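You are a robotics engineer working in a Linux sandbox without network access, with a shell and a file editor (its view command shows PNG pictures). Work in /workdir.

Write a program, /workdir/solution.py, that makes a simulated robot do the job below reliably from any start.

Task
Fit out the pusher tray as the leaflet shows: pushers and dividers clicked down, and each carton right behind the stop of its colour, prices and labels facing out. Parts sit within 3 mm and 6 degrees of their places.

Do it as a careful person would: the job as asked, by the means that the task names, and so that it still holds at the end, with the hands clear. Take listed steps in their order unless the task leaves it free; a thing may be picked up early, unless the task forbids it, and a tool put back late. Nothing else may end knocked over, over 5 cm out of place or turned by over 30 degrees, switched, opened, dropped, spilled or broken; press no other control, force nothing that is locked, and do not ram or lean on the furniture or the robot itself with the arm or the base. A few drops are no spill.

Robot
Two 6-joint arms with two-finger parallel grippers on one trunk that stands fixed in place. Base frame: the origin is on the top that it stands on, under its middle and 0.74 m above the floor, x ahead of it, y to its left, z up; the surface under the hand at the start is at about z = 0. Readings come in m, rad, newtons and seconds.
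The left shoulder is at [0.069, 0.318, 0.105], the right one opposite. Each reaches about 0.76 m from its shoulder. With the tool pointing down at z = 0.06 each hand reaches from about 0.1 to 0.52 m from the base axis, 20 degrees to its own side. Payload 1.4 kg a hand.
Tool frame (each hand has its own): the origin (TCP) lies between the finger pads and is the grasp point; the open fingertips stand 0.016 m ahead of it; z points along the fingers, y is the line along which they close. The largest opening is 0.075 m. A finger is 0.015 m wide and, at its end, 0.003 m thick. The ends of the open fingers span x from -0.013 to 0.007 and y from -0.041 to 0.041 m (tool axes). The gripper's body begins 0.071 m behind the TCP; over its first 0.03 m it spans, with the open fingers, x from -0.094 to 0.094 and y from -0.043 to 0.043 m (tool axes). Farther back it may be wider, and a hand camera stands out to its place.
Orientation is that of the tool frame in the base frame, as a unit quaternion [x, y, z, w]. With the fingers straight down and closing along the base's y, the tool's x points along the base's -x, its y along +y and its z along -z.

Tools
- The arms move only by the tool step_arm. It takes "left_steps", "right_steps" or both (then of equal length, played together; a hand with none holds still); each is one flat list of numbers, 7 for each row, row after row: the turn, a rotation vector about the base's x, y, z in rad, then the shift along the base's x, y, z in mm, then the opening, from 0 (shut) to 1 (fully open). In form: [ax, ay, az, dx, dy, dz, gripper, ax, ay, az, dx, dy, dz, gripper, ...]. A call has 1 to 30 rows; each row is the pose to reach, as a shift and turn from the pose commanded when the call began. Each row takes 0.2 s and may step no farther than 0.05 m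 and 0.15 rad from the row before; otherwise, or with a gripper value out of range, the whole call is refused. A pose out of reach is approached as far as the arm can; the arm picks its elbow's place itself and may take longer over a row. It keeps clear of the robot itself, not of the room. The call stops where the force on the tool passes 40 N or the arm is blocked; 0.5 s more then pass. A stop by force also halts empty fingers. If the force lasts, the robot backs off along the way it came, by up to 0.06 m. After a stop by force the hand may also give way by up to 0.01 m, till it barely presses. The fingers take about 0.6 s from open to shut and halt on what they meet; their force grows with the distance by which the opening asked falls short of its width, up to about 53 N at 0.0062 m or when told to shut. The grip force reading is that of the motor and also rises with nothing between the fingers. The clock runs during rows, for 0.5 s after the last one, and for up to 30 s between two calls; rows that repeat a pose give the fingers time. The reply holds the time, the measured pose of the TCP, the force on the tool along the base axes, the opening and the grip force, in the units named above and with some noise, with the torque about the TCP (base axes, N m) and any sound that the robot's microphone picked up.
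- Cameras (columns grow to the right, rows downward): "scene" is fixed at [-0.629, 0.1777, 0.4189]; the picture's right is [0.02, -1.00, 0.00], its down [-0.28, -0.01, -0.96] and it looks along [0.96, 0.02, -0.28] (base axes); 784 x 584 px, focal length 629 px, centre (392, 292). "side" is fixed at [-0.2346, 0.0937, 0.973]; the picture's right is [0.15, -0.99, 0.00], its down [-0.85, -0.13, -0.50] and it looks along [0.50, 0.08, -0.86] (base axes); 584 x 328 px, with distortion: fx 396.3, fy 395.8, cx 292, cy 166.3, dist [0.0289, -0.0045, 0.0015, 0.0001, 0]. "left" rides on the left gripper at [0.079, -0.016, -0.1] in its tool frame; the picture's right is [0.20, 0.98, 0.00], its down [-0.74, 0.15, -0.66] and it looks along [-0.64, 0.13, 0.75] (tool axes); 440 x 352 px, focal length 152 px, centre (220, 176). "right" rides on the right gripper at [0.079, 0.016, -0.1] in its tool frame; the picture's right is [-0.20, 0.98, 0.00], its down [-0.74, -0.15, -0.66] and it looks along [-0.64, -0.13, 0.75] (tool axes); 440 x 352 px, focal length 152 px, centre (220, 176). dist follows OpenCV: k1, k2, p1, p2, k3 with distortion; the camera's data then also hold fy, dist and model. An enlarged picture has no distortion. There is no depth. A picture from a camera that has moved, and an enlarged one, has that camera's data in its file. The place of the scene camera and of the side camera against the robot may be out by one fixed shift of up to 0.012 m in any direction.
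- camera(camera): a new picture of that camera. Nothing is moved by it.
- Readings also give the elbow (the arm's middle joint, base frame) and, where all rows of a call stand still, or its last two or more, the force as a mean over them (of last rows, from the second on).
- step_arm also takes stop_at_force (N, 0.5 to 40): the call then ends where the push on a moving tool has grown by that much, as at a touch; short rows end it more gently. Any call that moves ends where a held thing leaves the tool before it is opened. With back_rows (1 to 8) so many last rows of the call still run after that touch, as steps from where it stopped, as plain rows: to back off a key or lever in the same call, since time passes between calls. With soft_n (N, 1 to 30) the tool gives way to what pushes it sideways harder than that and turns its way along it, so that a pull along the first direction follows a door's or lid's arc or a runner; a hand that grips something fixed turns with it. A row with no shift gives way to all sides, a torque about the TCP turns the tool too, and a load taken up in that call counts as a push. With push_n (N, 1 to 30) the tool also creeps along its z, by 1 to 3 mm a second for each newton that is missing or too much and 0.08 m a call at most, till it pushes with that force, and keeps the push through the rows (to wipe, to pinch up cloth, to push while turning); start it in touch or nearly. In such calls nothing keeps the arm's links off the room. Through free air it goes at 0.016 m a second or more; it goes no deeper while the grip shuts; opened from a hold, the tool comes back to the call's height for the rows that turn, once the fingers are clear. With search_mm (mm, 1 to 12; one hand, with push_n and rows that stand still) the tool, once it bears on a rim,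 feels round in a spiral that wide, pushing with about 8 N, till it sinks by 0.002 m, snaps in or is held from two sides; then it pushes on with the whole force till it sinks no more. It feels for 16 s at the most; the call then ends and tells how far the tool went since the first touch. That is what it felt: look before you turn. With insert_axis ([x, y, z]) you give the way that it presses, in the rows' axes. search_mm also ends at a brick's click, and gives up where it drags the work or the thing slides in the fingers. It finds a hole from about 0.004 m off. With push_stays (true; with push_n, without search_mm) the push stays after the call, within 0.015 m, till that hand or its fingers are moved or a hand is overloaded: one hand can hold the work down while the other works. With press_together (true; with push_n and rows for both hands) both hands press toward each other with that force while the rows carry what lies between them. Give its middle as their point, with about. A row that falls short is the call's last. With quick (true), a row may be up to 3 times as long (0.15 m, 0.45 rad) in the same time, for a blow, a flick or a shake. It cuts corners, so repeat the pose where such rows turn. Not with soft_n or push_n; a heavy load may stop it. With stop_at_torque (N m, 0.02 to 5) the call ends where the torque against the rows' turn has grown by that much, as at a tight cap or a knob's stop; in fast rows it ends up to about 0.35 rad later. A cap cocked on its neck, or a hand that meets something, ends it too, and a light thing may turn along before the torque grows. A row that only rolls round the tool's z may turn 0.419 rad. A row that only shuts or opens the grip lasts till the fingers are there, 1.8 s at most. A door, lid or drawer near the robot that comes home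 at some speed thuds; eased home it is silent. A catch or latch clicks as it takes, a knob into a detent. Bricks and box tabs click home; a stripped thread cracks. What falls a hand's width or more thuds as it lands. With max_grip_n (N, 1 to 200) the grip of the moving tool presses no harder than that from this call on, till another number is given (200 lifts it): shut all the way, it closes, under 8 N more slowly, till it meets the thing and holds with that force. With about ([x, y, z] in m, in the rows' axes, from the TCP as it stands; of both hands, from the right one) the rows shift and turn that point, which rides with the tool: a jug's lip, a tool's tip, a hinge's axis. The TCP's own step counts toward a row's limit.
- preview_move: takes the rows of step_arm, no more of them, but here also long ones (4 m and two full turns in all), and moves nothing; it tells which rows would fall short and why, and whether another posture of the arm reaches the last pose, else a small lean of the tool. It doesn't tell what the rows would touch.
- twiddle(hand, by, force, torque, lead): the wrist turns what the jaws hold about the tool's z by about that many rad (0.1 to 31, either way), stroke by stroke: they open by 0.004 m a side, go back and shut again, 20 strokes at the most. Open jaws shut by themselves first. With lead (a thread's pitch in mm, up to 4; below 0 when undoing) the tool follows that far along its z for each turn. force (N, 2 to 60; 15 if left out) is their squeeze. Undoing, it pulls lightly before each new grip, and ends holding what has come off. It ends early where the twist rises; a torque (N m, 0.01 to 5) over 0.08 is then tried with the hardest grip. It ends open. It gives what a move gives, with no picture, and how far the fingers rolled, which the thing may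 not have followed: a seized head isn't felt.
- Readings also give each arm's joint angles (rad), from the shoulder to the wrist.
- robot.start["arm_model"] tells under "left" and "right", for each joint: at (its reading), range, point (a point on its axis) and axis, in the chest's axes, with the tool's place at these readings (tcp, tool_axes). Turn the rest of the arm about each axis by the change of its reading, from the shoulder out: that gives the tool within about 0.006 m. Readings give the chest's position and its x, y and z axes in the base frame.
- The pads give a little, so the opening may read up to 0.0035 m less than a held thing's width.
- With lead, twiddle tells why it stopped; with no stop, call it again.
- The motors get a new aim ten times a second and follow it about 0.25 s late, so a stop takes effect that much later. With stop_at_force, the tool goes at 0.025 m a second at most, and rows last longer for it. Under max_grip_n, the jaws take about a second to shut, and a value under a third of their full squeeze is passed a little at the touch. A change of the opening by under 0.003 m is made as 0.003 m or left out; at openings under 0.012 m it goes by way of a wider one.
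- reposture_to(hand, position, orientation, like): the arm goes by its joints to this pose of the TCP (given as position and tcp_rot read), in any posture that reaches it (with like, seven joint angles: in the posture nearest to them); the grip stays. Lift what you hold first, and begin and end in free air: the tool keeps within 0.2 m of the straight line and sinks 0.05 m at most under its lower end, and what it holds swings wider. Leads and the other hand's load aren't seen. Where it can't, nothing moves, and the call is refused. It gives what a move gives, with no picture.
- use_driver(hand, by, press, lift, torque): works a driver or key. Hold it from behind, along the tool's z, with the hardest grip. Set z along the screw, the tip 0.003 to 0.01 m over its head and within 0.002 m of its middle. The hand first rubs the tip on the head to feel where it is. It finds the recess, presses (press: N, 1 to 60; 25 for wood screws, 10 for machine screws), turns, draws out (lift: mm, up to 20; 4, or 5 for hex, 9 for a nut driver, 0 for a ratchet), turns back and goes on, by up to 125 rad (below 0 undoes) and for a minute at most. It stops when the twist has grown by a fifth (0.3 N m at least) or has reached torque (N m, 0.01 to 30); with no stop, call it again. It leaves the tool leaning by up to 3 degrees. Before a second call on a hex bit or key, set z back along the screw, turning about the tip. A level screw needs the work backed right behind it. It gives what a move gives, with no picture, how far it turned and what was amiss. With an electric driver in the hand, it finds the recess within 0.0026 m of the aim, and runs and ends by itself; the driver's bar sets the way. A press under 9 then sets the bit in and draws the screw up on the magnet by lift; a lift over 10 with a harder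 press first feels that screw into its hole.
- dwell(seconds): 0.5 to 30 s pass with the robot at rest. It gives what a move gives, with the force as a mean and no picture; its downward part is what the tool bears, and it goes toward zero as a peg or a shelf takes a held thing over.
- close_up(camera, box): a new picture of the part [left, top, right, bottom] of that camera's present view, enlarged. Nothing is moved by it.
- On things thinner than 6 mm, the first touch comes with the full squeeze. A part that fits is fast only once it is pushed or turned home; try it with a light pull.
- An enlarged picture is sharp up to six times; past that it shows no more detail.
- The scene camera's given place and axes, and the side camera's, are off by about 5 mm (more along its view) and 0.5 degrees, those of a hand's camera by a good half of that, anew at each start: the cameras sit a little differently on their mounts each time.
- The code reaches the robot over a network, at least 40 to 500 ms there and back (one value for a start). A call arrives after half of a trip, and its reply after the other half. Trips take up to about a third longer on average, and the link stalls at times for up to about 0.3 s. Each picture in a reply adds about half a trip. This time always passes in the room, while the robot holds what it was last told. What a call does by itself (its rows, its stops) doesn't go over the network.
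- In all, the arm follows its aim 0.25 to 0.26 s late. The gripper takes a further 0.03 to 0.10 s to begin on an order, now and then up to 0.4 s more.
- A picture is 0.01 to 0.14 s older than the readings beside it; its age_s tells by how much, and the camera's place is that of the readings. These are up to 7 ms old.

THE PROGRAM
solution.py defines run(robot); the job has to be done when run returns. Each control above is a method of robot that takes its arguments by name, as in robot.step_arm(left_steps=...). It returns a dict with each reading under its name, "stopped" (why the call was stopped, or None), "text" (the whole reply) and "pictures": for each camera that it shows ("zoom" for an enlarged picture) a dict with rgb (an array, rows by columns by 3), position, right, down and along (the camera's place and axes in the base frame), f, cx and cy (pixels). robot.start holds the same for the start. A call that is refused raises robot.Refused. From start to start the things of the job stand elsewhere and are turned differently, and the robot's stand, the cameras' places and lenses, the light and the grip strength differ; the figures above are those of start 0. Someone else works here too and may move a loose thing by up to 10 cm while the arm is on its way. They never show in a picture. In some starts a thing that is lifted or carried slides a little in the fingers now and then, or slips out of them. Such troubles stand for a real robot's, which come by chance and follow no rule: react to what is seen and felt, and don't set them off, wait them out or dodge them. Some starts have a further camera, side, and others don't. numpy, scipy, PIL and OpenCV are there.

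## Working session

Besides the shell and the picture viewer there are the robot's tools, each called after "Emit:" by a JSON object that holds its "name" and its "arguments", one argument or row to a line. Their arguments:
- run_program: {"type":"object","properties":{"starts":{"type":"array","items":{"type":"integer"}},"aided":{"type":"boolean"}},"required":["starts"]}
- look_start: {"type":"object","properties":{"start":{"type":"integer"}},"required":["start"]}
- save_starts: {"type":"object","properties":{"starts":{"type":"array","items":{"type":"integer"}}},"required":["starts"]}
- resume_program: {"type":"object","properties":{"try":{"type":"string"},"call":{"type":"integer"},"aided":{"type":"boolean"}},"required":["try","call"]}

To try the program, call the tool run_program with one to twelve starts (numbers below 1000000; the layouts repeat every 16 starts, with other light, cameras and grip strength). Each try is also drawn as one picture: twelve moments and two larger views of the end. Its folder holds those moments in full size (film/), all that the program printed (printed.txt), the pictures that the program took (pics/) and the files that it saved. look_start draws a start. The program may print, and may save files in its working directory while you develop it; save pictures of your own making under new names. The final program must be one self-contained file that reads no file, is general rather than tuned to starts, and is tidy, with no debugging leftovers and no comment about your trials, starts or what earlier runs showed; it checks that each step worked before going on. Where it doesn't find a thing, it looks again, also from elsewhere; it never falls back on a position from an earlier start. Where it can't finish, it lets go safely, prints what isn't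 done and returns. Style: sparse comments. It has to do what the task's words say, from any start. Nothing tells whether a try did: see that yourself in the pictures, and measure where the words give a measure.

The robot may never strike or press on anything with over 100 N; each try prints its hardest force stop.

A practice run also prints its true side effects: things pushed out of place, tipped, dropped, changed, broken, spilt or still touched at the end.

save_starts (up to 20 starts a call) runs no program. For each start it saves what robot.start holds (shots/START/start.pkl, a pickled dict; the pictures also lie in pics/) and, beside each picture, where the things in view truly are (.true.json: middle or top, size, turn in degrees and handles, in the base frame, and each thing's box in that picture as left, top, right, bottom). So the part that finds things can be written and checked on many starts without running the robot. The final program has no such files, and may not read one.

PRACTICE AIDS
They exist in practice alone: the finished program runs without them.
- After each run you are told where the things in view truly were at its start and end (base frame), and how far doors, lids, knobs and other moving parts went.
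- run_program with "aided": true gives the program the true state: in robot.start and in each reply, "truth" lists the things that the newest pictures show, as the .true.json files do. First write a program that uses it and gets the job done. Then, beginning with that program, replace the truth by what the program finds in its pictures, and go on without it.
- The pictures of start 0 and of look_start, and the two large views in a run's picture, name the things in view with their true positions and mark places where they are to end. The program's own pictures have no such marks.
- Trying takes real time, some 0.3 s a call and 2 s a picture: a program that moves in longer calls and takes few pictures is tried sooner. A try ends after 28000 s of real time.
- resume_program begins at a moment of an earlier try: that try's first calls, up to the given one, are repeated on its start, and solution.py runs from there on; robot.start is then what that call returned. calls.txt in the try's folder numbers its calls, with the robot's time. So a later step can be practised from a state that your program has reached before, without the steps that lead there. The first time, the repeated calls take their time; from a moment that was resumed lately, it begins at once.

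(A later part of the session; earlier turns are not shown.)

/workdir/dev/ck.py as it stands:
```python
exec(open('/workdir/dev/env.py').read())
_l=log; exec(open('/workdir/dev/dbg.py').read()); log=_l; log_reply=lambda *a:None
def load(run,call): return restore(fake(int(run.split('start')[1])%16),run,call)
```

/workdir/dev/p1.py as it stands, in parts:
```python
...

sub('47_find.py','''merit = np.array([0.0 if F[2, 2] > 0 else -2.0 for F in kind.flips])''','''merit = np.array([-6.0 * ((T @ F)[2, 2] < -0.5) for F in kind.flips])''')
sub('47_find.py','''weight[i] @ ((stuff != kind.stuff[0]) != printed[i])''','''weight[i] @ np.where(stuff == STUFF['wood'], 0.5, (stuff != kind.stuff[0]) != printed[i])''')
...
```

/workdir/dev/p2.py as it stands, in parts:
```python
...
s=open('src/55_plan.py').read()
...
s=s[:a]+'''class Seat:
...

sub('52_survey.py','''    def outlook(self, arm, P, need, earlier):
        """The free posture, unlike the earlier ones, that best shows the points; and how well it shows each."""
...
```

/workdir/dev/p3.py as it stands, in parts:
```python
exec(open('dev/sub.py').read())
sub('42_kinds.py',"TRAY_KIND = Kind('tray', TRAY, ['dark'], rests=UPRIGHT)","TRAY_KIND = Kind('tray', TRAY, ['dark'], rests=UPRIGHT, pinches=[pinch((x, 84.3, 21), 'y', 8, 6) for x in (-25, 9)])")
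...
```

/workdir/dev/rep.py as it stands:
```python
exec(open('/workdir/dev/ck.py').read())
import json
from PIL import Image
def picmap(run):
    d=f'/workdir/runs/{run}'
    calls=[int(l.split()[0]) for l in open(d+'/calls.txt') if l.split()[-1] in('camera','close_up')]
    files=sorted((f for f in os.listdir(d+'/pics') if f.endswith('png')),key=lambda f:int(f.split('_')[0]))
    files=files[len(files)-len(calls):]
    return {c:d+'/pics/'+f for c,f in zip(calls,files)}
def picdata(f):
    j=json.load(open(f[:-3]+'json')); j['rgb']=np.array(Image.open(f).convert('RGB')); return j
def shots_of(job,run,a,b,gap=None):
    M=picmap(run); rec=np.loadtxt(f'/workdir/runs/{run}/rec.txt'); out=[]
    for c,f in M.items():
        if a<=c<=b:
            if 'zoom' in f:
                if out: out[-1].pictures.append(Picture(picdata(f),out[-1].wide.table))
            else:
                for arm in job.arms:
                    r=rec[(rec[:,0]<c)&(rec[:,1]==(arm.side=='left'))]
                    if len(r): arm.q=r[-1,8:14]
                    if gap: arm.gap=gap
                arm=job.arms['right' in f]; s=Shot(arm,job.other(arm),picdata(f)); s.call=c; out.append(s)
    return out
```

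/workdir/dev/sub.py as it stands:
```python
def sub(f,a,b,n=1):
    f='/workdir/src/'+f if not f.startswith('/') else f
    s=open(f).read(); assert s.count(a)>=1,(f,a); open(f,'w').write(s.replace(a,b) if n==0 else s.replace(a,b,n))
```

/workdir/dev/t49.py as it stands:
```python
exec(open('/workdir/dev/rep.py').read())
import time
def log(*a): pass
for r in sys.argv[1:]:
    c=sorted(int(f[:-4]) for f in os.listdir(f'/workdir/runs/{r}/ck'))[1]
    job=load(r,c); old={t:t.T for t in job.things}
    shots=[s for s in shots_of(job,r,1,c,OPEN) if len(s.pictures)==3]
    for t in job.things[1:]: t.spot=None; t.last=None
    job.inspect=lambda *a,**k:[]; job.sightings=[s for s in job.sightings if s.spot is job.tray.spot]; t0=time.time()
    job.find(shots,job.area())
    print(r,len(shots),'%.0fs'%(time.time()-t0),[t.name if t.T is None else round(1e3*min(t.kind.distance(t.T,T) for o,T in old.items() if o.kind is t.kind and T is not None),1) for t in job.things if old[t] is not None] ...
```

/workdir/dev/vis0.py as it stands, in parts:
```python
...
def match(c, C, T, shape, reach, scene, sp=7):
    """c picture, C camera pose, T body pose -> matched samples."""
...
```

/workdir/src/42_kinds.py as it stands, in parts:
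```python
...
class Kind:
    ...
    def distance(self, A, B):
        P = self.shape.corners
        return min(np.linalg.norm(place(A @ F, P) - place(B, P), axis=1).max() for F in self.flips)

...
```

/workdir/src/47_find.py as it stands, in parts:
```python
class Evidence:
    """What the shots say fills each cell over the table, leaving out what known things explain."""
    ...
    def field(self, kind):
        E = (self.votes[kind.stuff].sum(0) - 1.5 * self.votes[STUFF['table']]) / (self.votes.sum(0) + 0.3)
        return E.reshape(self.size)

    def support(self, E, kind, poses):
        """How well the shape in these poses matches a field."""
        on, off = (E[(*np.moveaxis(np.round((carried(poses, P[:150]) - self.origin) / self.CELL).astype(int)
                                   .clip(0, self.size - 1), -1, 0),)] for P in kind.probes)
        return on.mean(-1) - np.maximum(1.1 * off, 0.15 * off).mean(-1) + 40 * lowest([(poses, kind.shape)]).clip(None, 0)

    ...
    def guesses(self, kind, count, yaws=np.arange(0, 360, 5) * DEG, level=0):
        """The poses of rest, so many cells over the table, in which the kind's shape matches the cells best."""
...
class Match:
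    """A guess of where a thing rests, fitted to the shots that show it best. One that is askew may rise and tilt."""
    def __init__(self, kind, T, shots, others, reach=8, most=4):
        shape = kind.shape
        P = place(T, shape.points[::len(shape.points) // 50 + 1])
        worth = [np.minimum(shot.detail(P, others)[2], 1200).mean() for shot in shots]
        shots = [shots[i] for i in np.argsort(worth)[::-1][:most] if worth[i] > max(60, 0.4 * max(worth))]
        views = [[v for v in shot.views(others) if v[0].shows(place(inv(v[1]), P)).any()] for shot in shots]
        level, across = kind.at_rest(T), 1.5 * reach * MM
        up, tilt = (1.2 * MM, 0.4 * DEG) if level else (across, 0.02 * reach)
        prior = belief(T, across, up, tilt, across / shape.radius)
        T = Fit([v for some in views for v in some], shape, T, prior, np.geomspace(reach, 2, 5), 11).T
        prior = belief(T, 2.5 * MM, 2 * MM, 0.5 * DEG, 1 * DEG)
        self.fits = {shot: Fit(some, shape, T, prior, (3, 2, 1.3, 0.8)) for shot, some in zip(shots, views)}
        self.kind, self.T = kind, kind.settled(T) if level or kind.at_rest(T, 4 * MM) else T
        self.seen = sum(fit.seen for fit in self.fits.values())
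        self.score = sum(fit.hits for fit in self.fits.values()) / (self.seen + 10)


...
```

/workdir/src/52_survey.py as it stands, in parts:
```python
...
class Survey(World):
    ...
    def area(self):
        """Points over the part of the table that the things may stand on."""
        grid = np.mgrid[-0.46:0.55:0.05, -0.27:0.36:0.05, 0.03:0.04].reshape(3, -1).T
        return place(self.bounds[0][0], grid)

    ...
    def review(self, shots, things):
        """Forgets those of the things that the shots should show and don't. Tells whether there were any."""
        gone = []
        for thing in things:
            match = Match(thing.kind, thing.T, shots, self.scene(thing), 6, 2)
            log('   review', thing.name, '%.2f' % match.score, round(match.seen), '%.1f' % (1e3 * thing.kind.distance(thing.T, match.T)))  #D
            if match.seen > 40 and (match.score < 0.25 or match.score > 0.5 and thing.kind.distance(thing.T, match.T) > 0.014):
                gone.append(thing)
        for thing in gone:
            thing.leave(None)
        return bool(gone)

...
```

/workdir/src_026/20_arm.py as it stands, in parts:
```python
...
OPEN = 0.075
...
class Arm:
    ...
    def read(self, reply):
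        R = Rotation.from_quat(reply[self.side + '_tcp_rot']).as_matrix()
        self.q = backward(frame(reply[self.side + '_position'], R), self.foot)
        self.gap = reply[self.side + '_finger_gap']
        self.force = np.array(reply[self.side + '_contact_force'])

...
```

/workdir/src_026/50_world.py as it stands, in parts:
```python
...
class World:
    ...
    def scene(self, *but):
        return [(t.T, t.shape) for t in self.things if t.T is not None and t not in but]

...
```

```bash
cd /workdir && grep -h -E "find|refine" runs/026_start52/log.txt runs/026_start41/log.txt runs/026_start48/log.txt | grep -E "stop|leaflet" | cut -c1-150 | head -50; sed -i 's/^def log(\*a): pass/def log(*a): print(*a) if "stop" in str(a) else 0/' dev/t49.py; python3 dev/t49.py 026_start41 026_start52 | cut -c1-170
```

```text
 173 c148 find 0 leaflet ('0.64', 349, array([639.4, -41.9,   0. ]), array([0., 0., 1.]))
 174 c148 find 0 stop holder ('0.58', 724, array([414.7, 453.4,   0. ]), array([0., 0., 1.]))
 179 c148 find 0 red stop ('0.49', 93, array([347.6, 413.4,  12. ]), array([0., 0., 1.]))
 180 c148 find 0 green stop ('0.49', 135, array([479.1, 492. ,  12. ]), array([0., 0., 1.]))
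 180 c148 find 0 blue stop ('0.66', 136, array([414.5, 453.2,  12. ]), array([0., 0., 1.]))
 230 c160 find 1 red stop ('0.71', 134, array([346.7, 415. ,  12. ]), array([0., 0., 1.]))
 236 c166 find 1 green stop ('0.55', 136, array([481., 493.,  12.]), array([0., 0., 1.]))
 236 c166 refine leaflet [ 0.9 -1.4  0.   0.   0.   0.3] 9
 237 c166 refine stop holder [ 0.1 -0.9  0.   0.   0.  -0. ] 9
 238 c166 refine red stop [ 0.3 -0.1 -0.   0.   0.  -0. ] 10.5
 238 c166 refine green stop [ 1.   0.6 -0.   0.   0.  -0.2] 12.4
 238 c166 refine blue stop [-0.8 -0.4  0.   0.   0.   0.3] 7.2
 201 c143 find 0 leaflet ('0.43', 322, array([639.9, -14.5,   0. ]), array([0., 0., 1.]))
 202 c143 find 0 stop holder ('0.62', 764, array([433. , 453.9,   0. ]), array([0., 0., 1.]))
 204 c143 find 0 red stop ('0.72', 122, array([374.8, 401.5,  12. ]), array([0., 0., 1.]))
 204 c143 find 0 green stop ('0.36', 119, array([491.9, 504.8,  12. ]), array([0., 0., 1.]))
 204 c143 find 0 blue stop ('0.75', 102, array([432.7, 453.8,  12. ]), array([0., 0., 1.]))
 232 c150 find 1 green stop ('0.49', 150, array([490.8, 506.8,  12. ]), array([0., 0., 1.]))
 232 c150 refine leaflet [-1.2  0.9  0.   0.   0.  -0.1] 9
 232 c150 refine stop holder [-0.3  0.7  0.   0.   0.   0.3] 9
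 233 c150 refine red stop [-0.2 -0.4  0.   0.   0.  -0.4] 2.8
 241 c156 refine red stop [-0.5  0.3  0.   0.   0.  -2.7] 8.7
 241 c156 refine green stop [ 0.6 -0.4  0.   0.   0.   0.3] 10.8
 241 c156 refine blue stop [0.  0.6 0.  0.  0.  1.1] 7.6
 168 c146 find 0 leaflet ('0.27', 247, array([642.7, -35.7,   0. ]), array([0., 0., 1.]))
 170 c146 find 0 stop holder ('0.46', 924, array([408.3, 472. ,   0. ]), array([0., 0., 1.]))
 174 c146 find 0 red stop ('0.19', 202, array([349.7, 415.9,   2. ]), array([0., 1., 0.]))
 175 c146 find 0 green stop ('0.11', 148, array([724.7,   1. ,   2. ]), array([0., 1., 0.]))
 177 c146 find 0 blue stop ('0.13', 237, array([391.5, 501.8,   2. ]), array([-0.,  1.,  0.]))
 232 c155 find 1 leaflet ('0.20', 278, array([640.5, -36.2,   0. ]), array([0., 0., 1.]))
 246 c163 find 1 stop holder ('0.61', 649, array([405.5, 472.7,   0. ]), array([0., 0., 1.]))
 247 c163 find 1 red stop ('0.77', 160, array([372.6, 401.5,  12. ]), array([0., 0., 1.]))
 255 c169 find 1 green stop ('0.55', 153, array([440.2, 545.2,  12. ]), array([0., 0., 1.]))
 255 c169 find 1 blue stop ('0.73', 178, array([407. , 473.5,  12. ]), array([0., 0., 1.]))
 274 c177 find 2 leaflet ('0.28', 270, array([586.6, -54.1,   0. ]), array([0., 0., 1.]))
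 290 c184 find 3 leaflet ('0.27', 275, array([589.5, -56.1,   0. ]), array([0., 0., 1.]))
 290 c184 refine stop holder [-0.2 -0.6  0.   0.   0.   0.2] 9
 290 c184 refine red stop [-0.1 -0.2  0.   0.   0.  -0.4] 17.3
 291 c184 refine green stop [ 0.9 -1.3  0.   0.   0.   1.3] 18.4
 291 c184 refine blue stop [0.1 0.1 0.  0.  0.  0.3] 23.1
 685 c352 find 0 leaflet None
 685 c352 find 1 leaflet None
 685 c352 find 2 leaflet None
 686 c352 find 3 leaflet None
find 0 stop holder ('0.62', 763, array([431.8, 453.2,   0. ]), array([0., 0., 1.]))
find 0 red stop ('0.74', 115, array([373.8, 401.4,  12. ]), array([0., 0., 1.]))
find 0 green stop ('0.62', 21, array([519.2, 535.8,   2. ]), array([-0.,  1., -0.]))
find 0 blue stop ('0.73', 107, array([432.3, 452.9,  12. ]), array([0., 0., 1.]))
refine stop holder [ 0.3  0.2  0.   0.   0.  -0.1] 9
refine red stop [ 0.  -0.   0.   0.   0.   0.1] 1.3
refine red stop [ 0.  -0.   0.   0.   0.   0.1] 1.3
refine red stop [ 0.  -0.   0.   0.   0.   0.1] 1.3
refine red stop [ 0.  -0.   0.   0.   0.   0.1] 1.3
refine green stop [-0. -0.  0.  0.  0. -0.] 0.0
refine green stop [-0. -0.  0.  0.  0. -0.] 0.0
refine green stop [-0. -0.  0.  0.  0. -0.] 0.0
refine green stop [-0. -0.  0.  0.  0. -0.] 0.0
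refine blue stop [-0.1 -0.1  0.   0.   0.  -0.1] 3.5
refine blue stop [-0.1 -0.1  0.   0.   0.  -0.1] 3.5
refine blue stop [-0.1 -0.1  0.   0.   0.  -0.1] 3.5
refine blue stop [-0.1 -0.1  0.   0.   0.  -0.1] 3.5
026_start41 24 20s [np.float64(1.0), np.float64(24.3), np.float64(1.2), np.float64(0.4), np.float64(0.9), np.float64(0.3), np.float64(1.3), np.float64(74.0), np.float64(1
find 0 stop holder ('0.59', 687, array([414.4, 454.7,   0. ]), array([0., 0., 1.]))
find 0 red stop ('0.57', 54, array([336.9, 393.2,   2. ]), array([-0.,  1., -0.]))
find 0 green stop ('0.52', 131, array([481.1, 492.7,  12. ]), array([0., 0., 1.]))
find 0 blue stop ('0.67', 137, array([413.8, 453.6,  12. ]), array([0., 0., 1.]))
find 1 green stop ('0.49', 146, array([481. , 492.7,  12. ]), array([0., 0., 1.]))
refine stop holder [-0.6 -0.   0.   0.   0.  -0.1] 9
refine red stop [-0.6  0.   0.1  0.   0.9 -0. ] 0.0
refine red stop [-0.6  0.   0.1  0.   0.9 -0. ] 0.0
refine red stop [-0.6  0.   0.1  0.   0.9 -0. ] 0.0
refine red stop [-0.6  0.   0.1  0.   0.9 -0. ] 0.0
refine green stop [0.2 0.2 0.  0.  0.  0.1] 6.9
refine blue stop [-0.3 -0.1 -0.   0.   0.   0.4] 4.3
026_start52 24 19s [np.float64(0.9), np.float64(26.4), np.float64(2.2), np.float64(1.7), np.float64(0.5), np.float64(0.6), np.float64(60.9), np.float64(2.4), np.float64(1
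```

```bash
cd /workdir && cat > dev/t50.py <<'E'
exec(open('/workdir/dev/rep.py').read())
def log(*a): pass
for r in sys.argv[1:]:
    c=sorted(int(f[:-4]) for f in os.listdir(f'/workdir/runs/{r}/ck'))[1]
    job=load(r,c); old={t:t.T for t in job.things}
    shots=[s for s in shots_of(job,r,1,c,OPEN) if len(s.pictures)==3]
    for t in job.things[3:]: t.spot=None
    ev=Evidence(shots,job.scene()+job.bounds[:1],job.area())
    for t in job.things[3:10]+job.things[-1:]:
        E=ev.field(t.kind); tr=[T for o,T in old.items() if o.kind is t.kind]; out=[]
        for T in tr[:4]+ev.guesses(t.kind,8):
            m=Match(t.kind,T,shots,job.scene()); good=min(t.kind.distance(m.T,S) for S in tr)<.01
            out.append((good,m.score,m.seen,len(m.fits),ev.support(E,t.kind,m.T)))
        f=lambda L:' '.join('%.2f/%d/%d/%.2f'%o[1:] for o in L)
        print(r[-2:],t.name,'T',f([o for o in out[:len(tr)]]),'| F',f(sorted([o for o in out if not o[0]],key=lambda o:-o[1])[:2]))
E
python3 dev/t50.py 026_start41 026_start47 > /tmp/a.txt & python3 dev/t50.py 026_start52 026_start48; wait; cat /tmp/a.txt
```

```text
52 red carton T 0.62/198/4/0.52 | F 0.36/167/4/0.25 0.07/217/4/0.02
52 green carton T 0.64/251/4/0.40 | F 0.20/257/4/0.39
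52 blue carton T 0.63/227/4/0.47 | F 0.21/245/4/0.26
52 red stop T 0.52/94/3/0.45 | F 0.17/185/4/0.04 0.15/179/4/0.03
52 green stop T 0.48/142/4/0.41 | F 0.15/218/4/0.11 0.14/222/4/0.06
52 blue stop T 0.66/144/4/0.43 | F 0.18/211/4/0.08 0.11/204/4/0.04
52 pusher T 0.77/461/4/0.60 0.68/478/4/0.61 0.65/489/4/0.59 | F 0.26/475/4/0.42
52 divider T 0.77/380/4/0.54 0.78/330/4/0.58 0.80/332/4/0.48 0.76/372/4/0.57 | F 0.55/381/4/0.53
48 red carton T 0.69/224/4/0.51 | F 0.41/210/4/0.32 0.35/223/4/0.42
48 green carton T 0.59/178/4/0.46 | F 0.15/199/4/0.42 0.12/174/4/0.43
48 blue carton T 0.71/228/4/0.29 | F 0.32/201/3/0.14 0.08/138/4/0.08
48 red stop T 0.69/110/4/0.59 | F 0.24/194/4/-0.07 0.22/195/4/0.06
48 green stop T 0.42/153/4/0.28 | F 0.15/162/4/0.04 0.12/155/4/0.08
48 blue stop T 0.68/161/4/0.23 | F 0.28/218/4/0.13 0.28/218/4/0.12
48 pusher T 0.74/478/4/0.63 0.71/467/4/0.62 0.72/449/4/0.49 | F 0.39/449/4/0.32 0.24/466/4/0.44
48 divider T 0.78/430/4/0.49 0.73/428/4/0.46 0.65/438/4/0.24 0.70/411/4/0.26 | F 0.29/456/4/0.10 0.28/386/4/0.21
41 red carton T 0.65/227/4/0.47 | F 0.24/219/4/0.47 0.17/221/4/0.50
41 green carton T 0.66/227/4/0.51 | F 0.17/246/4/0.32 0.04/244/4/-0.14
41 blue carton T 0.66/233/4/0.40 | F 0.20/231/4/0.33
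41 red stop T 0.72/120/4/0.39 | F 0.20/206/4/0.01 0.17/205/4/0.01
41 green stop T 0.36/135/4/0.25 | F 0.15/212/4/0.05 0.13/207/4/0.09
41 blue stop T 0.63/133/4/0.10 | F 0.12/209/4/-0.08 0.11/211/4/-0.02
41 pusher T 0.73/483/4/0.57 0.76/414/4/0.53 0.61/484/4/0.60 | F 0.36/461/4/0.36 0.19/424/4/0.26
41 divider T 0.67/443/4/0.33 0.83/390/4/0.38 0.79/369/4/0.31 0.58/363/4/0.11 | F 0.35/404/4/0.12 0.29/368/4/0.26
47 red carton T 0.75/217/4/0.53 | F 
47 green carton T 0.64/243/4/0.57 | F 0.17/234/4/0.51
47 blue carton T 0.63/223/4/0.38 | F 
47 red stop T 0.61/60/2/0.58 | F 0.29/196/4/0.02 0.29/196/4/0.02
47 green stop T 0.51/112/3/0.21 | F 0.12/213/4/0.12 0.11/208/4/0.17
47 blue stop T 0.60/110/3/0.36 | F 0.14/206/4/0.08 0.14/204/4/0.02
47 pusher T 0.75/437/4/0.65 0.73/479/4/0.61 0.75/453/4/0.67 | F 0.23/350/4/0.36 0.16/505/4/0.30
47 divider T 0.82/407/4/0.59 0.70/405/4/0.42 0.75/357/4/0.36 0.80/404/4/0.44 | F 0.61/413/4/0.39 0.53/398/4/0.40
```

```bash
cd /workdir && python3 - <<'E'
exec(open('dev/sub.py').read())
sub('47_find.py','/ (self.seen + 10)','/ max(self.seen + 10, 90)')
sub('52_survey.py','if match.seen > 40 and','if match.seen > 60 and')
E
python3 dev/t49.py 026_start41 | tail -1 | sed 's/np.float64//g' & python3 dev/t49.py 026_start52 | tail -1| sed 's/np.float64//g'; wait
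dev/b.sh "MAXTROUBLE=9
DROPS.update({63:[('carton','lift')],53:[('stop','lift')],49:[('divider','lift'),('carton','lift')],50:[('stop','lift'),('carton','seat')],51:[('pusher','seat')],54:[('divider','lift'),('divider','lift')],55:[('stop','lift')],56:[('divider','seat')],58:[('stop','seat')]})"
```

```text
026_start52 24 32s [(0.9), (25.3), (2.2), (1.7), (0.5), (0.6), (1.3), (2.4), (1.3), (0.7), (0.7), (0.6), (1.4), (1.3), (1.3), (0.9)]
026_start41 24 38s [(1.0), (24.3), (1.2), (0.4), (0.9), (0.3), (1.3), 'green stop', (1.2), (0.7), (0.4), (0.8), (1.0), (1.0), (0.6), (1.4)]
undefined {} attrs {'PROBES', 'CELL'}
unused ['persistent_id', 'persistent_load']
2470 solution.py
```

Emit:
{"name": "run_program", "arguments": {
  "starts": [63,53,49,50,51,54,55,56,58],
  "aided": true
}}

```text
start 63: the program ran to its end; ended at 1920 s after 870 calls; force stops 0; side effects: none; picture: runs/027_start63/film.png
truly, at the start (base frame, m): shelf tray middle [0.226, 0.307, 0.013], turned -93.0 degrees; red lane stop middle [0.163, 0.512, 0.034], turned -91.0 degrees; hot spice carton middle [0.136, 0.023, 0.048], turned -62.0 degrees; green lane stop middle [0.165, 0.668, 0.034], turned -91.0 degrees; stew spice carton middle [0.183, 0.14, 0.048], turned -87.0 degrees; blue lane stop middle [0.164, 0.59, 0.034], turned -91.0 degrees; fish spice carton middle [0.074, 0.133, 0.048], turned -113.0 degrees; pusher track middle [0.362, 0.123, 0.017], turned -93.0 degrees; pusher track middle [0.333, 0.064, 0.017], turned -88.0 degrees; pusher track middle [0.342, -0.094, 0.017], turned -151.0 degrees; shelf divider middle [0.302, 0.451, 0.026], turned -96.0 degrees; shelf divider middle [0.307, 0.51, 0.026], turned -97.0 degrees; shelf divider middle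 [0.309, 0.564, 0.026], turned -92.0 degrees; shelf divider middle [0.295, 0.654, 0.026], turned -69.0 degrees; leaflet middle [0.532, 0.397, 0.133], turned -94.0 degrees; pusher paddle middle [0.403, 0.121, 0.033], slid to 0.0002 (shut 0.0, open 0.114)
truly, at the end (base frame, m): shelf tray middle [0.263, 0.305, 0.013], turned -94.0 degrees; red lane stop middle [0.163, 0.513, 0.034], turned -91.0 degrees; hot spice carton middle [0.136, 0.023, 0.048], turned -62.0 degrees; green lane stop middle [0.165, 0.669, 0.034], turned -91.0 degrees; stew spice carton middle [0.183, 0.14, 0.048], turned -87.0 degrees; blue lane stop middle [0.173, 0.255, 0.034], turned -94.0 degrees; fish spice carton middle [0.074, 0.133, 0.048], turned -113.0 degrees; pusher track middle [0.263, 0.249, 0.029], turned -94.0 degrees; pusher track middle [0.271, 0.368, 0.029], turned -94.0 degrees; pusher track middle [0.267, 0.313, 0.029], turned -94.0 degrees; shelf divider middle [0.265, 0.283, 0.038], turned -94.0 degrees; shelf divider middle [0.273, 0.394, 0.038], turned -94.0 degrees; shelf divider middle [0.261, 0.215, 0.038], turned -94.0 degrees; shelf divider middle [0.269, 0.343, 0.038], turned -94.0 degrees; stop holder middle [0.164, 0.591, 0.012], turned -91.0 degrees; pusher paddle middle [0.312, 0.366, 0.045], slid to 0.0002 (shut 0.0, open 0.114)
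truly, parts that move: pusher paddle slides from 0 (shut) to 114 (open) mm: 0.2 at the start, 0.2 to 0.2 on the way, 0.2 at the end
Trying again: the left arm did not get to the end of its move.
Trying again: something is in the way of the left hand.
Trying again: something is in the way of the left hand.
Trying again: something is in the way of the left hand.
Trying again: the green stop is not where it was.
Trying again: the green stop is not where it was.
Trying again: the green stop is not where it was.
Trying again: the green stop is not where it was.
Trying again: the green stop is not where it was.
Trying again: the green stop is not where it was.
halted

start 53: the program ran to its end; ended at 4656 s after 2257 calls; force stops 0; side effects: pusher is still touched; picture: runs/027_start53/film.png
truly, at the start (base frame, m): shelf tray middle [0.242, 0.254, 0.013], turned -97.0 degrees; red lane stop middle [0.216, 0.446, 0.034], turned -74.0 degrees; hot spice carton middle [0.222, 0.025, 0.048], turned -60.0 degrees; green lane stop middle [0.173, 0.596, 0.034], turned -74.0 degrees; stew spice carton middle [0.083, 0.163, 0.048], turned -20.0 degrees; blue lane stop middle [0.195, 0.521, 0.034], turned -74.0 degrees; fish spice carton middle [0.111, 0.009, 0.048], turned -94.0 degrees; pusher track middle [0.388, 0.082, 0.017], turned -78.0 degrees; pusher track middle [0.359, 0.015, 0.017], turned -90.0 degrees; pusher track middle [0.207, -0.13, 0.017], turned 145.0 degrees; shelf divider middle [0.37, 0.4, 0.026], turned -90.0 degrees; shelf divider middle [0.368, 0.445, 0.026], turned -88.0 degrees; shelf divider middle [0.378, 0.492, 0.026], turned -87.0 degrees; shelf divider middle [0.479, 0.541, 0.026], turned -89.0 degrees; stop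 holder middle [0.195, 0.521, 0.012], turned -74.0 degrees; pusher paddle middle [0.183, -0.164, 0.033], slid to 0.0002 (shut 0.0, open 0.114)
truly, at the end (base frame, m): shelf tray middle [0.264, 0.25, 0.013], turned -97.0 degrees; red lane stop middle [0.216, 0.446, 0.034], turned -74.0 degrees; hot spice carton middle [0.169, -0.037, 0.015], turned -15.0 degrees; green lane stop middle [0.173, 0.596, 0.034], turned -74.0 degrees; stew spice carton middle [0.083, 0.163, 0.048], turned -20.0 degrees; fish spice carton middle [0.111, 0.009, 0.048], turned -94.0 degrees; pusher track middle [0.388, 0.082, 0.017], turned -78.0 degrees; pusher track middle [0.36, 0.022, 0.037], turned -90.0 degrees; pusher track middle [0.276, 0.313, 0.029], turned -97.0 degrees; shelf divider middle [0.37, 0.4, 0.026], turned -90.0 degrees; shelf divider middle [0.368, 0.445, 0.026], turned -88.0 degrees; shelf divider middle [0.378, 0.492, 0.026], turned -87.0 degrees; shelf divider middle [0.479, 0.541, 0.026], turned -89.0 degrees; pusher paddle middle [0.402, 0.021, 0.053], slid to 0.0002 (shut 0.0, open 0.114); pusher paddle middle [0.429, 0.091, 0.033], slid to 0.0002 (shut 0.0, open 0.114); pusher paddle middle [0.317, 0.308, 0.045], slid to 0.0002 (shut 0.0, open 0.114)
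truly, parts that move: pusher paddle slides from 0 (shut) to 114 (open) mm: 0.2 at the start, 0.2 to 0.2 on the way, 0.2 at the end
Trying again: something is in the way of the left hand.
Trying again: the right arm did not get to the end of its move.
Trying again: the left arm did not get to the end of its move.
Trying again: no free way for the left arm.
Trying again: no free way for the left arm.
Trying again: no free way for the left arm.
Trying again: no free way for the left arm.
Trying again: no free way for the left arm.
Trying again: no free way for the left arm.
Trying again: no free way for the left arm.
halted

start 49: the program ran to its end; ended at 1176 s after 466 calls; force stops 0; side effects: none; picture: runs/027_start49/film.png
truly, at the start (base frame, m): shelf tray middle [0.293, 0.296, 0.013], turned -96.0 degrees; red lane stop middle [0.244, 0.515, 0.034], turned -95.0 degrees; hot spice carton middle [0.156, -0.062, 0.048], turned -83.0 degrees; green lane stop middle [0.258, 0.67, 0.034], turned -95.0 degrees; stew spice carton middle [0.189, 0.134, 0.048], turned -72.0 degrees; blue lane stop middle [0.251, 0.593, 0.034], turned -95.0 degrees; fish spice carton middle [0.107, 0.142, 0.048], turned -149.0 degrees; pusher track middle [0.48, 0.287, 0.017], turned 156.0 degrees; pusher track middle [0.358, 0.105, 0.017], turned -102.0 degrees; pusher track middle [0.513, -0.063, 0.017], turned -175.0 degrees; shelf divider middle [0.409, 0.444, 0.026], turned -91.0 degrees; shelf divider middle [0.424, 0.507, 0.026], turned -81.0 degrees; shelf divider middle [0.487, 0.562, 0.026], turned -85.0 degrees; shelf divider middle [0.508, 0.613, 0.026], turned -84.0 degrees; stop holder middle [0.251, 0.593, 0.012], turned -95.0 degrees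; pusher paddle middle [0.517, -0.104, 0.033], slid to 0.0002 (shut 0.0, open 0.114)
truly, at the end (base frame, m): shelf tray middle [0.293, 0.296, 0.013], turned -96.0 degrees; red lane stop middle [0.244, 0.515, 0.034], turned -95.0 degrees; hot spice carton middle [0.156, -0.062, 0.048], turned -83.0 degrees; green lane stop middle [0.258, 0.67, 0.034], turned -95.0 degrees; stew spice carton middle [0.189, 0.134, 0.048], turned -72.0 degrees; blue lane stop middle [0.251, 0.593, 0.034], turned -95.0 degrees; fish spice carton middle [0.107, 0.142, 0.048], turned -149.0 degrees; pusher track middle [0.297, 0.304, 0.029], turned -96.0 degrees; pusher track middle [0.291, 0.24, 0.029], turned -96.0 degrees; pusher track middle [0.303, 0.36, 0.029], turned -96.0 degrees; shelf divider middle [0.306, 0.385, 0.038], turned -96.0 degrees; shelf divider middle [0.301, 0.334, 0.038], turned -96.0 degrees; shelf divider middle [0.491, 0.587, 0.012], turned -93.0 degrees; shelf divider middle [0.506, 0.646, 0.005], turned 96.0 degrees
truly, parts that move: pusher paddle slides from 0 (shut) to 114 (open) mm: 0.2 at the start, 0.2 to 0.2 on the way, 0.2 at the end
Trying again: dropped on purpose.
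Trying again: no way was found to fit the next part.
Trying again: no way was found to fit the next part.
Trying again: no way was found to fit the next part.
Trying again: no way was found to fit the next part.
Not in the tray: divider, divider, red stop, green stop, blue stop, red carton, green carton, blue carton.

start 50: the program ran to its end; ended at 2952 s after 1367 calls; force stops 0; side effects: none; picture: runs/027_start50/film.png
truly, at the start (base frame, m): shelf tray middle [0.421, 0.23, 0.013], turned -138.0 degrees; red lane stop middle [0.351, 0.427, 0.034], turned -136.0 degrees; hot spice carton middle [0.222, 0.106, 0.048], turned -142.0 degrees; green lane stop middle [0.464, 0.534, 0.034], turned -136.0 degrees; stew spice carton middle [0.224, 0.242, 0.048], turned -46.0 degrees; blue lane stop middle [0.407, 0.48, 0.034], turned -136.0 degrees; fish spice carton middle [0.133, 0.176, 0.048], turned -118.0 degrees; pusher track middle [0.358, 0.065, 0.017], turned -133.0 degrees; pusher track middle [0.313, -0.018, 0.017], turned -124.0 degrees; pusher track middle [0.23, -0.147, 0.017], turned -133.0 degrees; shelf divider middle [0.585, 0.279, 0.026], turned -141.0 degrees; shelf divider middle [0.624, 0.318, 0.026], turned -134.0 degrees; shelf divider middle [0.61, 0.391, 0.026], turned -139.0 degrees; shelf divider middle [0.665, 0.473, 0.026], turned -170.0 degrees; pusher paddle middle [0.26, -0.175, 0.033], slid to 0.0002 (shut 0.0, open 0.114); pusher paddle middle [0.348, -0.041, 0.033], slid to 0.0002 (shut 0.0, open 0.114)
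truly, at the end (base frame, m): shelf tray middle [0.421, 0.23, 0.013], turned -138.0 degrees; red lane stop middle [0.41, 0.337, 0.034], turned -138.0 degrees; hot spice carton middle [0.421, 0.323, 0.07], turned -139.0 degrees; green lane stop middle [0.369, 0.3, 0.034], turned -138.0 degrees; stew spice carton middle [0.38, 0.286, 0.07], turned -138.0 degrees; blue lane stop middle [0.321, 0.257, 0.034], turned -138.0 degrees; fish spice carton middle [0.332, 0.243, 0.07], turned -138.0 degrees; pusher track middle [0.471, 0.27, 0.029], turned -138.0 degrees; pusher track middle [0.429, 0.232, 0.029], turned -138.0 degrees; pusher track middle [0.382, 0.19, 0.029], turned -138.0 degrees; shelf divider middle [0.49, 0.287, 0.038], turned -138.0 degrees; shelf divider middle [0.452, 0.253, 0.038], turned -138.0 degrees; shelf divider middle [0.407, 0.212, 0.038], turned -138.0 degrees; shelf divider middle [0.356, 0.167, 0.038], turned -138.0 degrees; stop holder middle [0.391, 0.508, 0.012], turned -129.0 degrees; pusher paddle middle [0.409, 0.159, 0.045], slid to 0.0002 (shut 0.0, open 0.114)
truly, parts that move: pusher paddle slides from 0 (shut) to 114 (open) mm: 0.2 at the start, 0 to 0.2 on the way, 0.2 at the end
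Trying again: the pusher is not where it was.
Trying again: something is in the way of the left hand.
Trying again: the divider does not go in.
Trying again: dropped on purpose.
Trying again: the red stop is not where it was.
Trying again: dropped on purpose.
All parts are in the tray.

start 51: the program ran to its end; ended at 2591 s after 902 calls; force stops 0; side effects: pusher is still touched; pusher paddle is still touched; picture: runs/027_start51/film.png
truly, at the start (base frame, m): shelf tray middle [0.383, 0.105, 0.013], turned -132.0 degrees; red lane stop middle [0.388, 0.372, 0.034], turned -155.0 degrees; hot spice carton middle [0.079, -0.127, 0.048], turned -107.0 degrees; green lane stop middle [0.529, 0.439, 0.034], turned -155.0 degrees; stew spice carton middle [0.187, 0.146, 0.048], turned -110.0 degrees; blue lane stop middle [0.458, 0.405, 0.034], turned -155.0 degrees; fish spice carton middle [0.089, 0.106, 0.048], turned -164.0 degrees; pusher track middle [0.516, 0.018, 0.017], turned 120.0 degrees; pusher track middle [0.143, -0.071, 0.017], turned -137.0 degrees; pusher track middle [0.293, -0.263, 0.017], turned -115.0 degrees; shelf divider middle [0.544, 0.163, 0.026], turned -135.0 degrees; shelf divider middle [0.56, 0.21, 0.005], turned 43.0 degrees; shelf divider middle [0.656, 0.19, 0.026], turned -136.0 degrees; shelf divider middle [0.661, 0.313, 0.026], turned -146.0 degrees; pusher paddle middle [0.33, -0.28, 0.033], slid to 0.0002 (shut 0.0, open 0.114); stop holder middle [0.458, 0.405, 0.012], turned -155.0 degrees
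truly, at the end (base frame, m): shelf tray middle [0.382, 0.106, 0.013], turned -132.0 degrees; red lane stop middle [0.388, 0.372, 0.034], turned -155.0 degrees; hot spice carton middle [0.079, -0.127, 0.048], turned -107.0 degrees; green lane stop middle [0.529, 0.439, 0.034], turned -155.0 degrees; stew spice carton middle [0.187, 0.146, 0.048], turned -110.0 degrees; blue lane stop middle [0.458, 0.405, 0.034], turned -155.0 degrees; fish spice carton middle [0.089, 0.106, 0.048], turned -164.0 degrees; pusher track middle [0.516, 0.018, 0.017], turned 120.0 degrees; pusher track middle [0.379, 0.099, 0.03], turned 143.0 degrees; pusher track middle [0.34, 0.069, 0.043], turned -132.0 degrees; shelf divider middle [0.544, 0.163, 0.026], turned -135.0 degrees; shelf divider middle [0.56, 0.21, 0.005], turned 43.0 degrees; shelf divider middle [0.656, 0.19, 0.026], turned -136.0 degrees; shelf divider middle [0.661, 0.313, 0.026], turned -146.0 degrees; pusher paddle middle [0.422, 0.086, 0.031], slid to 0.0002 (shut 0.0, open 0.114); pusher paddle middle [0.48, -0.002, 0.033], slid to 0.0002 (shut 0.0, open 0.114)
truly, parts that move: pusher paddle slides from 0 (shut) to 114 (open) mm: 0.2 at the start, 0 to 114 on the way, 0.2 at the end
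Trying again: dropped on purpose.
Trying again: the right arm did not get to the end of its move.
Trying again: the right arm did not get to the end of its move.
Trying again: the pusher does not go in.
Trying again: the pusher does not go in.
Trying again: the pusher does not go in.
Trying again: the pusher does not go in.
Trying again: the pusher does not go in.
Trying again: the pusher does not go in.
Trying again: the pusher does not go in.
halted

start 54: the program ran to its end; ended at 1280 s after 531 calls; force stops 0; side effects: divider is still touched; picture: runs/027_start54/film.png
truly, at the start (base frame, m): shelf tray middle [0.387, 0.143, 0.013], turned -130.0 degrees; red lane stop middle [0.453, 0.352, 0.034], turned -115.0 degrees; hot spice carton middle [0.105, 0.051, 0.048], turned -167.0 degrees; green lane stop middle [0.521, 0.493, 0.034], turned -115.0 degrees; stew spice carton middle [0.215, 0.22, 0.048], turned -116.0 degrees; blue lane stop middle [0.487, 0.423, 0.034], turned -115.0 degrees; fish spice carton middle [0.144, 0.12, 0.048], turned -148.0 degrees; pusher track middle [0.511, 0.028, 0.017], turned 127.0 degrees; pusher track middle [0.184, -0.056, 0.017], turned -164.0 degrees; pusher track middle [0.274, 0.018, 0.017], turned -143.0 degrees; shelf divider middle [0.554, 0.207, 0.026], turned -148.0 degrees; shelf divider middle [0.621, 0.249, 0.026], turned -136.0 degrees; shelf divider middle [0.63, 0.291, 0.026], turned -134.0 degrees; shelf divider middle [0.693, 0.359, 0.026], turned -110.0 degrees; stop holder middle [0.487, 0.423, 0.012], turned -115.0 degrees; pusher paddle middle [0.196, -0.096, 0.033], slid to 0.0002 (shut 0.0, open 0.114)
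truly, at the end (base frame, m): shelf tray middle [0.387, 0.143, 0.013], turned -130.0 degrees; red lane stop middle [0.453, 0.352, 0.034], turned -115.0 degrees; hot spice carton middle [0.105, 0.051, 0.048], turned -167.0 degrees; green lane stop middle [0.521, 0.493, 0.034], turned -115.0 degrees; stew spice carton middle [0.215, 0.22, 0.048], turned -116.0 degrees; blue lane stop middle [0.487, 0.423, 0.034], turned -115.0 degrees; fish spice carton middle [0.144, 0.12, 0.048], turned -148.0 degrees; pusher track middle [0.354, 0.098, 0.029], turned -130.0 degrees; pusher track middle [0.431, 0.189, 0.029], turned -130.0 degrees; pusher track middle [0.395, 0.147, 0.029], turned -130.0 degrees; shelf divider middle [0.28, -0.031, 0.238], turned 21.0 degrees; shelf divider middle [0.655, 0.272, 0.014], turned -131.0 degrees; shelf divider middle [0.651, 0.315, 0.007], turned -131.0 degrees; shelf divider middle [0.693, 0.359, 0.026], turned -110.0 degrees; pusher paddle middle [0.385, 0.071, 0.045], slid to 0.0002 (shut 0.0, open 0.114); pusher paddle middle [0.427, 0.12, 0.045], slid to 0.0002 (shut 0.0, open 0.114)
truly, parts that move: pusher paddle slides from 0 (shut) to 114 (open) mm: 0.2 at the start, 0.1 to 0.2 on the way, 0.2 at the end
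Trying again: dropped on purpose.
Trying again: dropped on purpose.
Trying again: the right hand did not get hold of the divider.
Trying again: the right hand did not get hold of the divider.
Trying again: something is in the way of the right hand.
Trying again: the right hand did not get hold of the divider.
Trying again: the right hand did not get hold of the divider.
Trying again: the right hand did not get hold of the divider.
Trying again: the right hand did not get hold of the divider.
Trying again: the right hand did not get hold of the divider.
halted

start 55: the program ran to its end; ended at 2811 s after 1470 calls; force stops 0; side effects: none; picture: runs/027_start55/film.png
truly, at the start (base frame, m): shelf tray middle [0.342, 0.104, 0.013], turned -93.0 degrees; red lane stop middle [0.18, 0.291, 0.034], turned -104.0 degrees; hot spice carton middle [0.239, -0.256, 0.048], turned -114.0 degrees; green lane stop middle [0.217, 0.442, 0.034], turned -104.0 degrees; stew spice carton middle [0.158, 0.014, 0.048], turned -125.0 degrees; blue lane stop middle [0.198, 0.366, 0.034], turned -104.0 degrees; fish spice carton middle [0.227, -0.147, 0.048], turned 7.0 degrees; pusher track middle [0.441, -0.056, 0.017], turned -83.0 degrees; pusher track middle [0.427, -0.143, 0.017], turned -80.0 degrees; pusher track middle [0.36, -0.262, 0.017], turned -50.0 degrees; shelf divider middle [0.363, 0.258, 0.026], turned -89.0 degrees; shelf divider middle [0.39, 0.312, 0.026], turned -91.0 degrees; shelf divider middle [0.479, 0.358, 0.026], turned -84.0 degrees; shelf divider middle [0.409, 0.436, 0.026], turned -77.0 degrees; pusher paddle middle [0.391, -0.236, 0.033], slid to 0.0002 (shut 0.0, open 0.114); pusher paddle middle [0.467, -0.135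, 0.033], slid to 0.0002 (shut 0.0, open 0.114)
truly, at the end (base frame, m): shelf tray middle [0.342, 0.104, 0.013], turned -93.0 degrees; red lane stop middle [0.259, 0.172, 0.034], turned -93.0 degrees; hot spice carton middle [0.275, 0.171, 0.07], turned -93.0 degrees; green lane stop middle [0.255, 0.116, 0.044], turned -103.0 degrees; stew spice carton middle [0.274, 0.117, 0.07], turned -92.0 degrees; blue lane stop middle [0.253, 0.052, 0.034], turned -93.0 degrees; fish spice carton middle [0.27, 0.052, 0.07], turned -93.0 degrees; pusher track middle [0.35, 0.167, 0.029], turned -93.0 degrees; pusher track middle [0.344, 0.048, 0.029], turned -93.0 degrees; shelf divider middle [0.351, 0.193, 0.038], turned -93.0 degrees; shelf divider middle [0.348, 0.141, 0.038], turned -93.0 degrees; shelf divider middle [0.345, 0.082, 0.038], turned -93.0 degrees; shelf divider middle [0.342, 0.014, 0.038], turned -93.0 degrees; stop holder middle [0.2, 0.367, 0.012], turned -104.0 degrees; pusher paddle middle [0.391, 0.165, 0.045], slid to 0.0002 (shut 0.0, open 0.114)
truly, parts that move: pusher paddle slides from 0 (shut) to 114 (open) mm: 0.2 at the start, 0.2 to 0.2 on the way, 0.2 at the end
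Trying again: dropped on purpose.
Trying again: the blue stop is not where it was.
Trying again: the green stop does not sit right.
Trying again: no way was found to fit the next part.
Trying again: no way was found to fit the next part.
Trying again: no way was found to fit the next part.
Trying again: no way was found to fit the next part.
Not in the tray: green stop.

start 56: the program ran to its end; ended at 2172 s after 977 calls; force stops 0; side effects: carton red is still touched; carton green is still touched; picture: runs/027_start56/film.png
truly, at the start (base frame, m): shelf tray middle [0.273, 0.305, 0.013], turned -90.0 degrees; red lane stop middle [0.197, 0.5, 0.034], turned -59.0 degrees; hot spice carton middle [0.123, -0.055, 0.048], turned -116.0 degrees; green lane stop middle [0.116, 0.634, 0.034], turned -59.0 degrees; stew spice carton middle [0.208, 0.146, 0.048], turned 14.0 degrees; blue lane stop middle [0.157, 0.567, 0.034], turned -59.0 degrees; fish spice carton middle [0.129, 0.075, 0.048], turned -160.0 degrees; pusher track middle [0.359, 0.146, 0.017], turned -85.0 degrees; pusher track middle [0.305, 0.086, 0.017], turned -89.0 degrees; pusher track middle [0.499, -0.05, 0.017], turned 66.0 degrees; shelf divider middle [0.352, 0.451, 0.026], turned -90.0 degrees; shelf divider middle [0.36, 0.507, 0.026], turned -93.0 degrees; shelf divider middle [0.349, 0.546, 0.026], turned -92.0 degrees; shelf divider middle [0.441, 0.618, 0.026], turned -82.0 degrees; stop holder middle [0.157, 0.567, 0.012], turned -59.0 degrees; pusher paddle middle [0.461, -0.033, 0.033], slid to 0.0002 (shut 0.0, open 0.114)
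truly, at the end (base frame, m): shelf tray middle [0.273, 0.305, 0.013], turned -90.0 degrees; red lane stop middle [0.186, 0.369, 0.034], turned -90.0 degrees; hot spice carton middle [0.218, 0.371, 0.093], turned -90.0 degrees; green lane stop middle [0.186, 0.313, 0.034], turned -90.0 degrees; stew spice carton middle [0.203, 0.312, 0.069], turned -90.0 degrees; blue lane stop middle [0.187, 0.249, 0.034], turned -90.0 degrees; fish spice carton middle [0.204, 0.248, 0.07], turned -90.0 degrees; pusher track middle [0.277, 0.249, 0.029], turned -90.0 degrees; pusher track middle [0.277, 0.369, 0.029], turned -90.0 degrees; pusher track middle [0.277, 0.313, 0.029], turned -90.0 degrees; shelf divider middle [0.278, 0.215, 0.038], turned -89.0 degrees; shelf divider middle [0.277, 0.343, 0.038], turned -90.0 degrees; shelf divider middle [0.276, 0.395, 0.038], turned -90.0 degrees; shelf divider middle [0.277, 0.283, 0.038], turned -90.0 degrees; pusher paddle middle [0.318, 0.369, 0.045], slid to 0.0002 (shut 0.0, open 0.114); pusher paddle middle [0.318, 0.313, 0.045], slid to 0.0002 (shut 0.0, open 0.114)
truly, parts that move: pusher paddle slides from 0 (shut) to 114 (open) mm: 0.2 at the start, -0 to 0.2 on the way, 0.2 at the end
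Trying again: dropped on purpose.
Trying again: the green stop is not where it was.
Trying again: something is in the way of the left hand.
Trying again: something is in the way of the left hand.
Trying again: something is in the way of the left hand.
Trying again: something is in the way of the left hand.
Trying again: something is in the way of the left hand.
Trying again: something is in the way of the left hand.
Trying again: something is in the way of the left hand.
Trying again: something is in the way of the left hand.
halted

start 58: the program ran to its end; ended at 823 s after 369 calls; force stops 0; side effects: pusher is still touched; picture: runs/027_start58/film.png
truly, at the start (base frame, m): shelf tray middle [0.24, 0.121, 0.013], turned -137.0 degrees; red lane stop middle [0.352, 0.313, 0.034], turned -125.0 degrees; hot spice carton middle [-0.111, -0.014, 0.048], turned -123.0 degrees; green lane stop middle [0.441, 0.441, 0.034], turned -125.0 degrees; stew spice carton middle [0.029, 0.14, 0.048], turned 117.0 degrees; blue lane stop middle [0.396, 0.377, 0.034], turned -125.0 degrees; fish spice carton middle [0.01, -0.121, 0.048], turned -138.0 degrees; pusher track middle [0.136, -0.018, 0.017], turned 50.0 degrees; pusher track middle [-0.167, -0.114, 0.017], turned -110.0 degrees; pusher track middle [0.312, -0.018, 0.017], turned 140.0 degrees; shelf divider middle [0.359, 0.196, 0.026], turned -135.0 degrees; shelf divider middle [0.449, 0.211, 0.026], turned -134.0 degrees; shelf divider middle [0.474, 0.233, 0.026], turned -135.0 degrees; shelf divider middle [0.545, 0.305, 0.026], turned -150.0 degrees; stop holder middle [0.396, 0.377, 0.012], turned -125.0 degrees; pusher paddle middle [0.285, -0.049, 0.033], slid to 0.0002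 (shut 0.0, open 0.114)
truly, at the end (base frame, m): shelf tray middle [0.24, 0.121, 0.013], turned -137.0 degrees; red lane stop middle [0.352, 0.313, 0.034], turned -125.0 degrees; hot spice carton middle [-0.111, -0.014, 0.048], turned -123.0 degrees; green lane stop middle [0.441, 0.441, 0.034], turned -125.0 degrees; stew spice carton middle [0.029, 0.14, 0.048], turned 117.0 degrees; blue lane stop middle [0.396, 0.377, 0.034], turned -125.0 degrees; fish spice carton middle [0.01, -0.121, 0.048], turned -138.0 degrees; pusher track middle [0.136, -0.018, 0.017], turned 50.0 degrees; pusher track middle [-0.172, -0.11, 0.152], turned -110.0 degrees; pusher track middle [0.289, 0.162, 0.029], turned -137.0 degrees; shelf divider middle [0.359, 0.196, 0.026], turned -135.0 degrees; shelf divider middle [0.449, 0.211, 0.026], turned -134.0 degrees; shelf divider middle [0.474, 0.233, 0.026], turned -135.0 degrees; shelf divider middle [0.545, 0.305, 0.026], turned -150.0 degrees; pusher paddle middle [-0.132, -0.124, 0.167], slid to 0.0002 (shut 0.0, open 0.114); pusher paddle middle [0.104, 0.008, 0.033], slid to 0.0002 (shut 0.0, open 0.114)
truly, parts that move: pusher paddle slides from 0 (shut) to 114 (open) mm: 0.2 at the start, 0.2 to 0.2 on the way, 0.2 at the end
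Trying again: no free way for the right arm.
Trying again: no free way for the right arm.
Trying again: no free way for the right arm.
Trying again: no free way for the right arm.
Trying again: no free way for the right arm.
Trying again: no free way for the right arm.
Trying again: no free way for the right arm.
Trying again: no free way for the right arm.
Trying again: no free way for the right arm.
Trying again: no free way for the right arm.
halted
```

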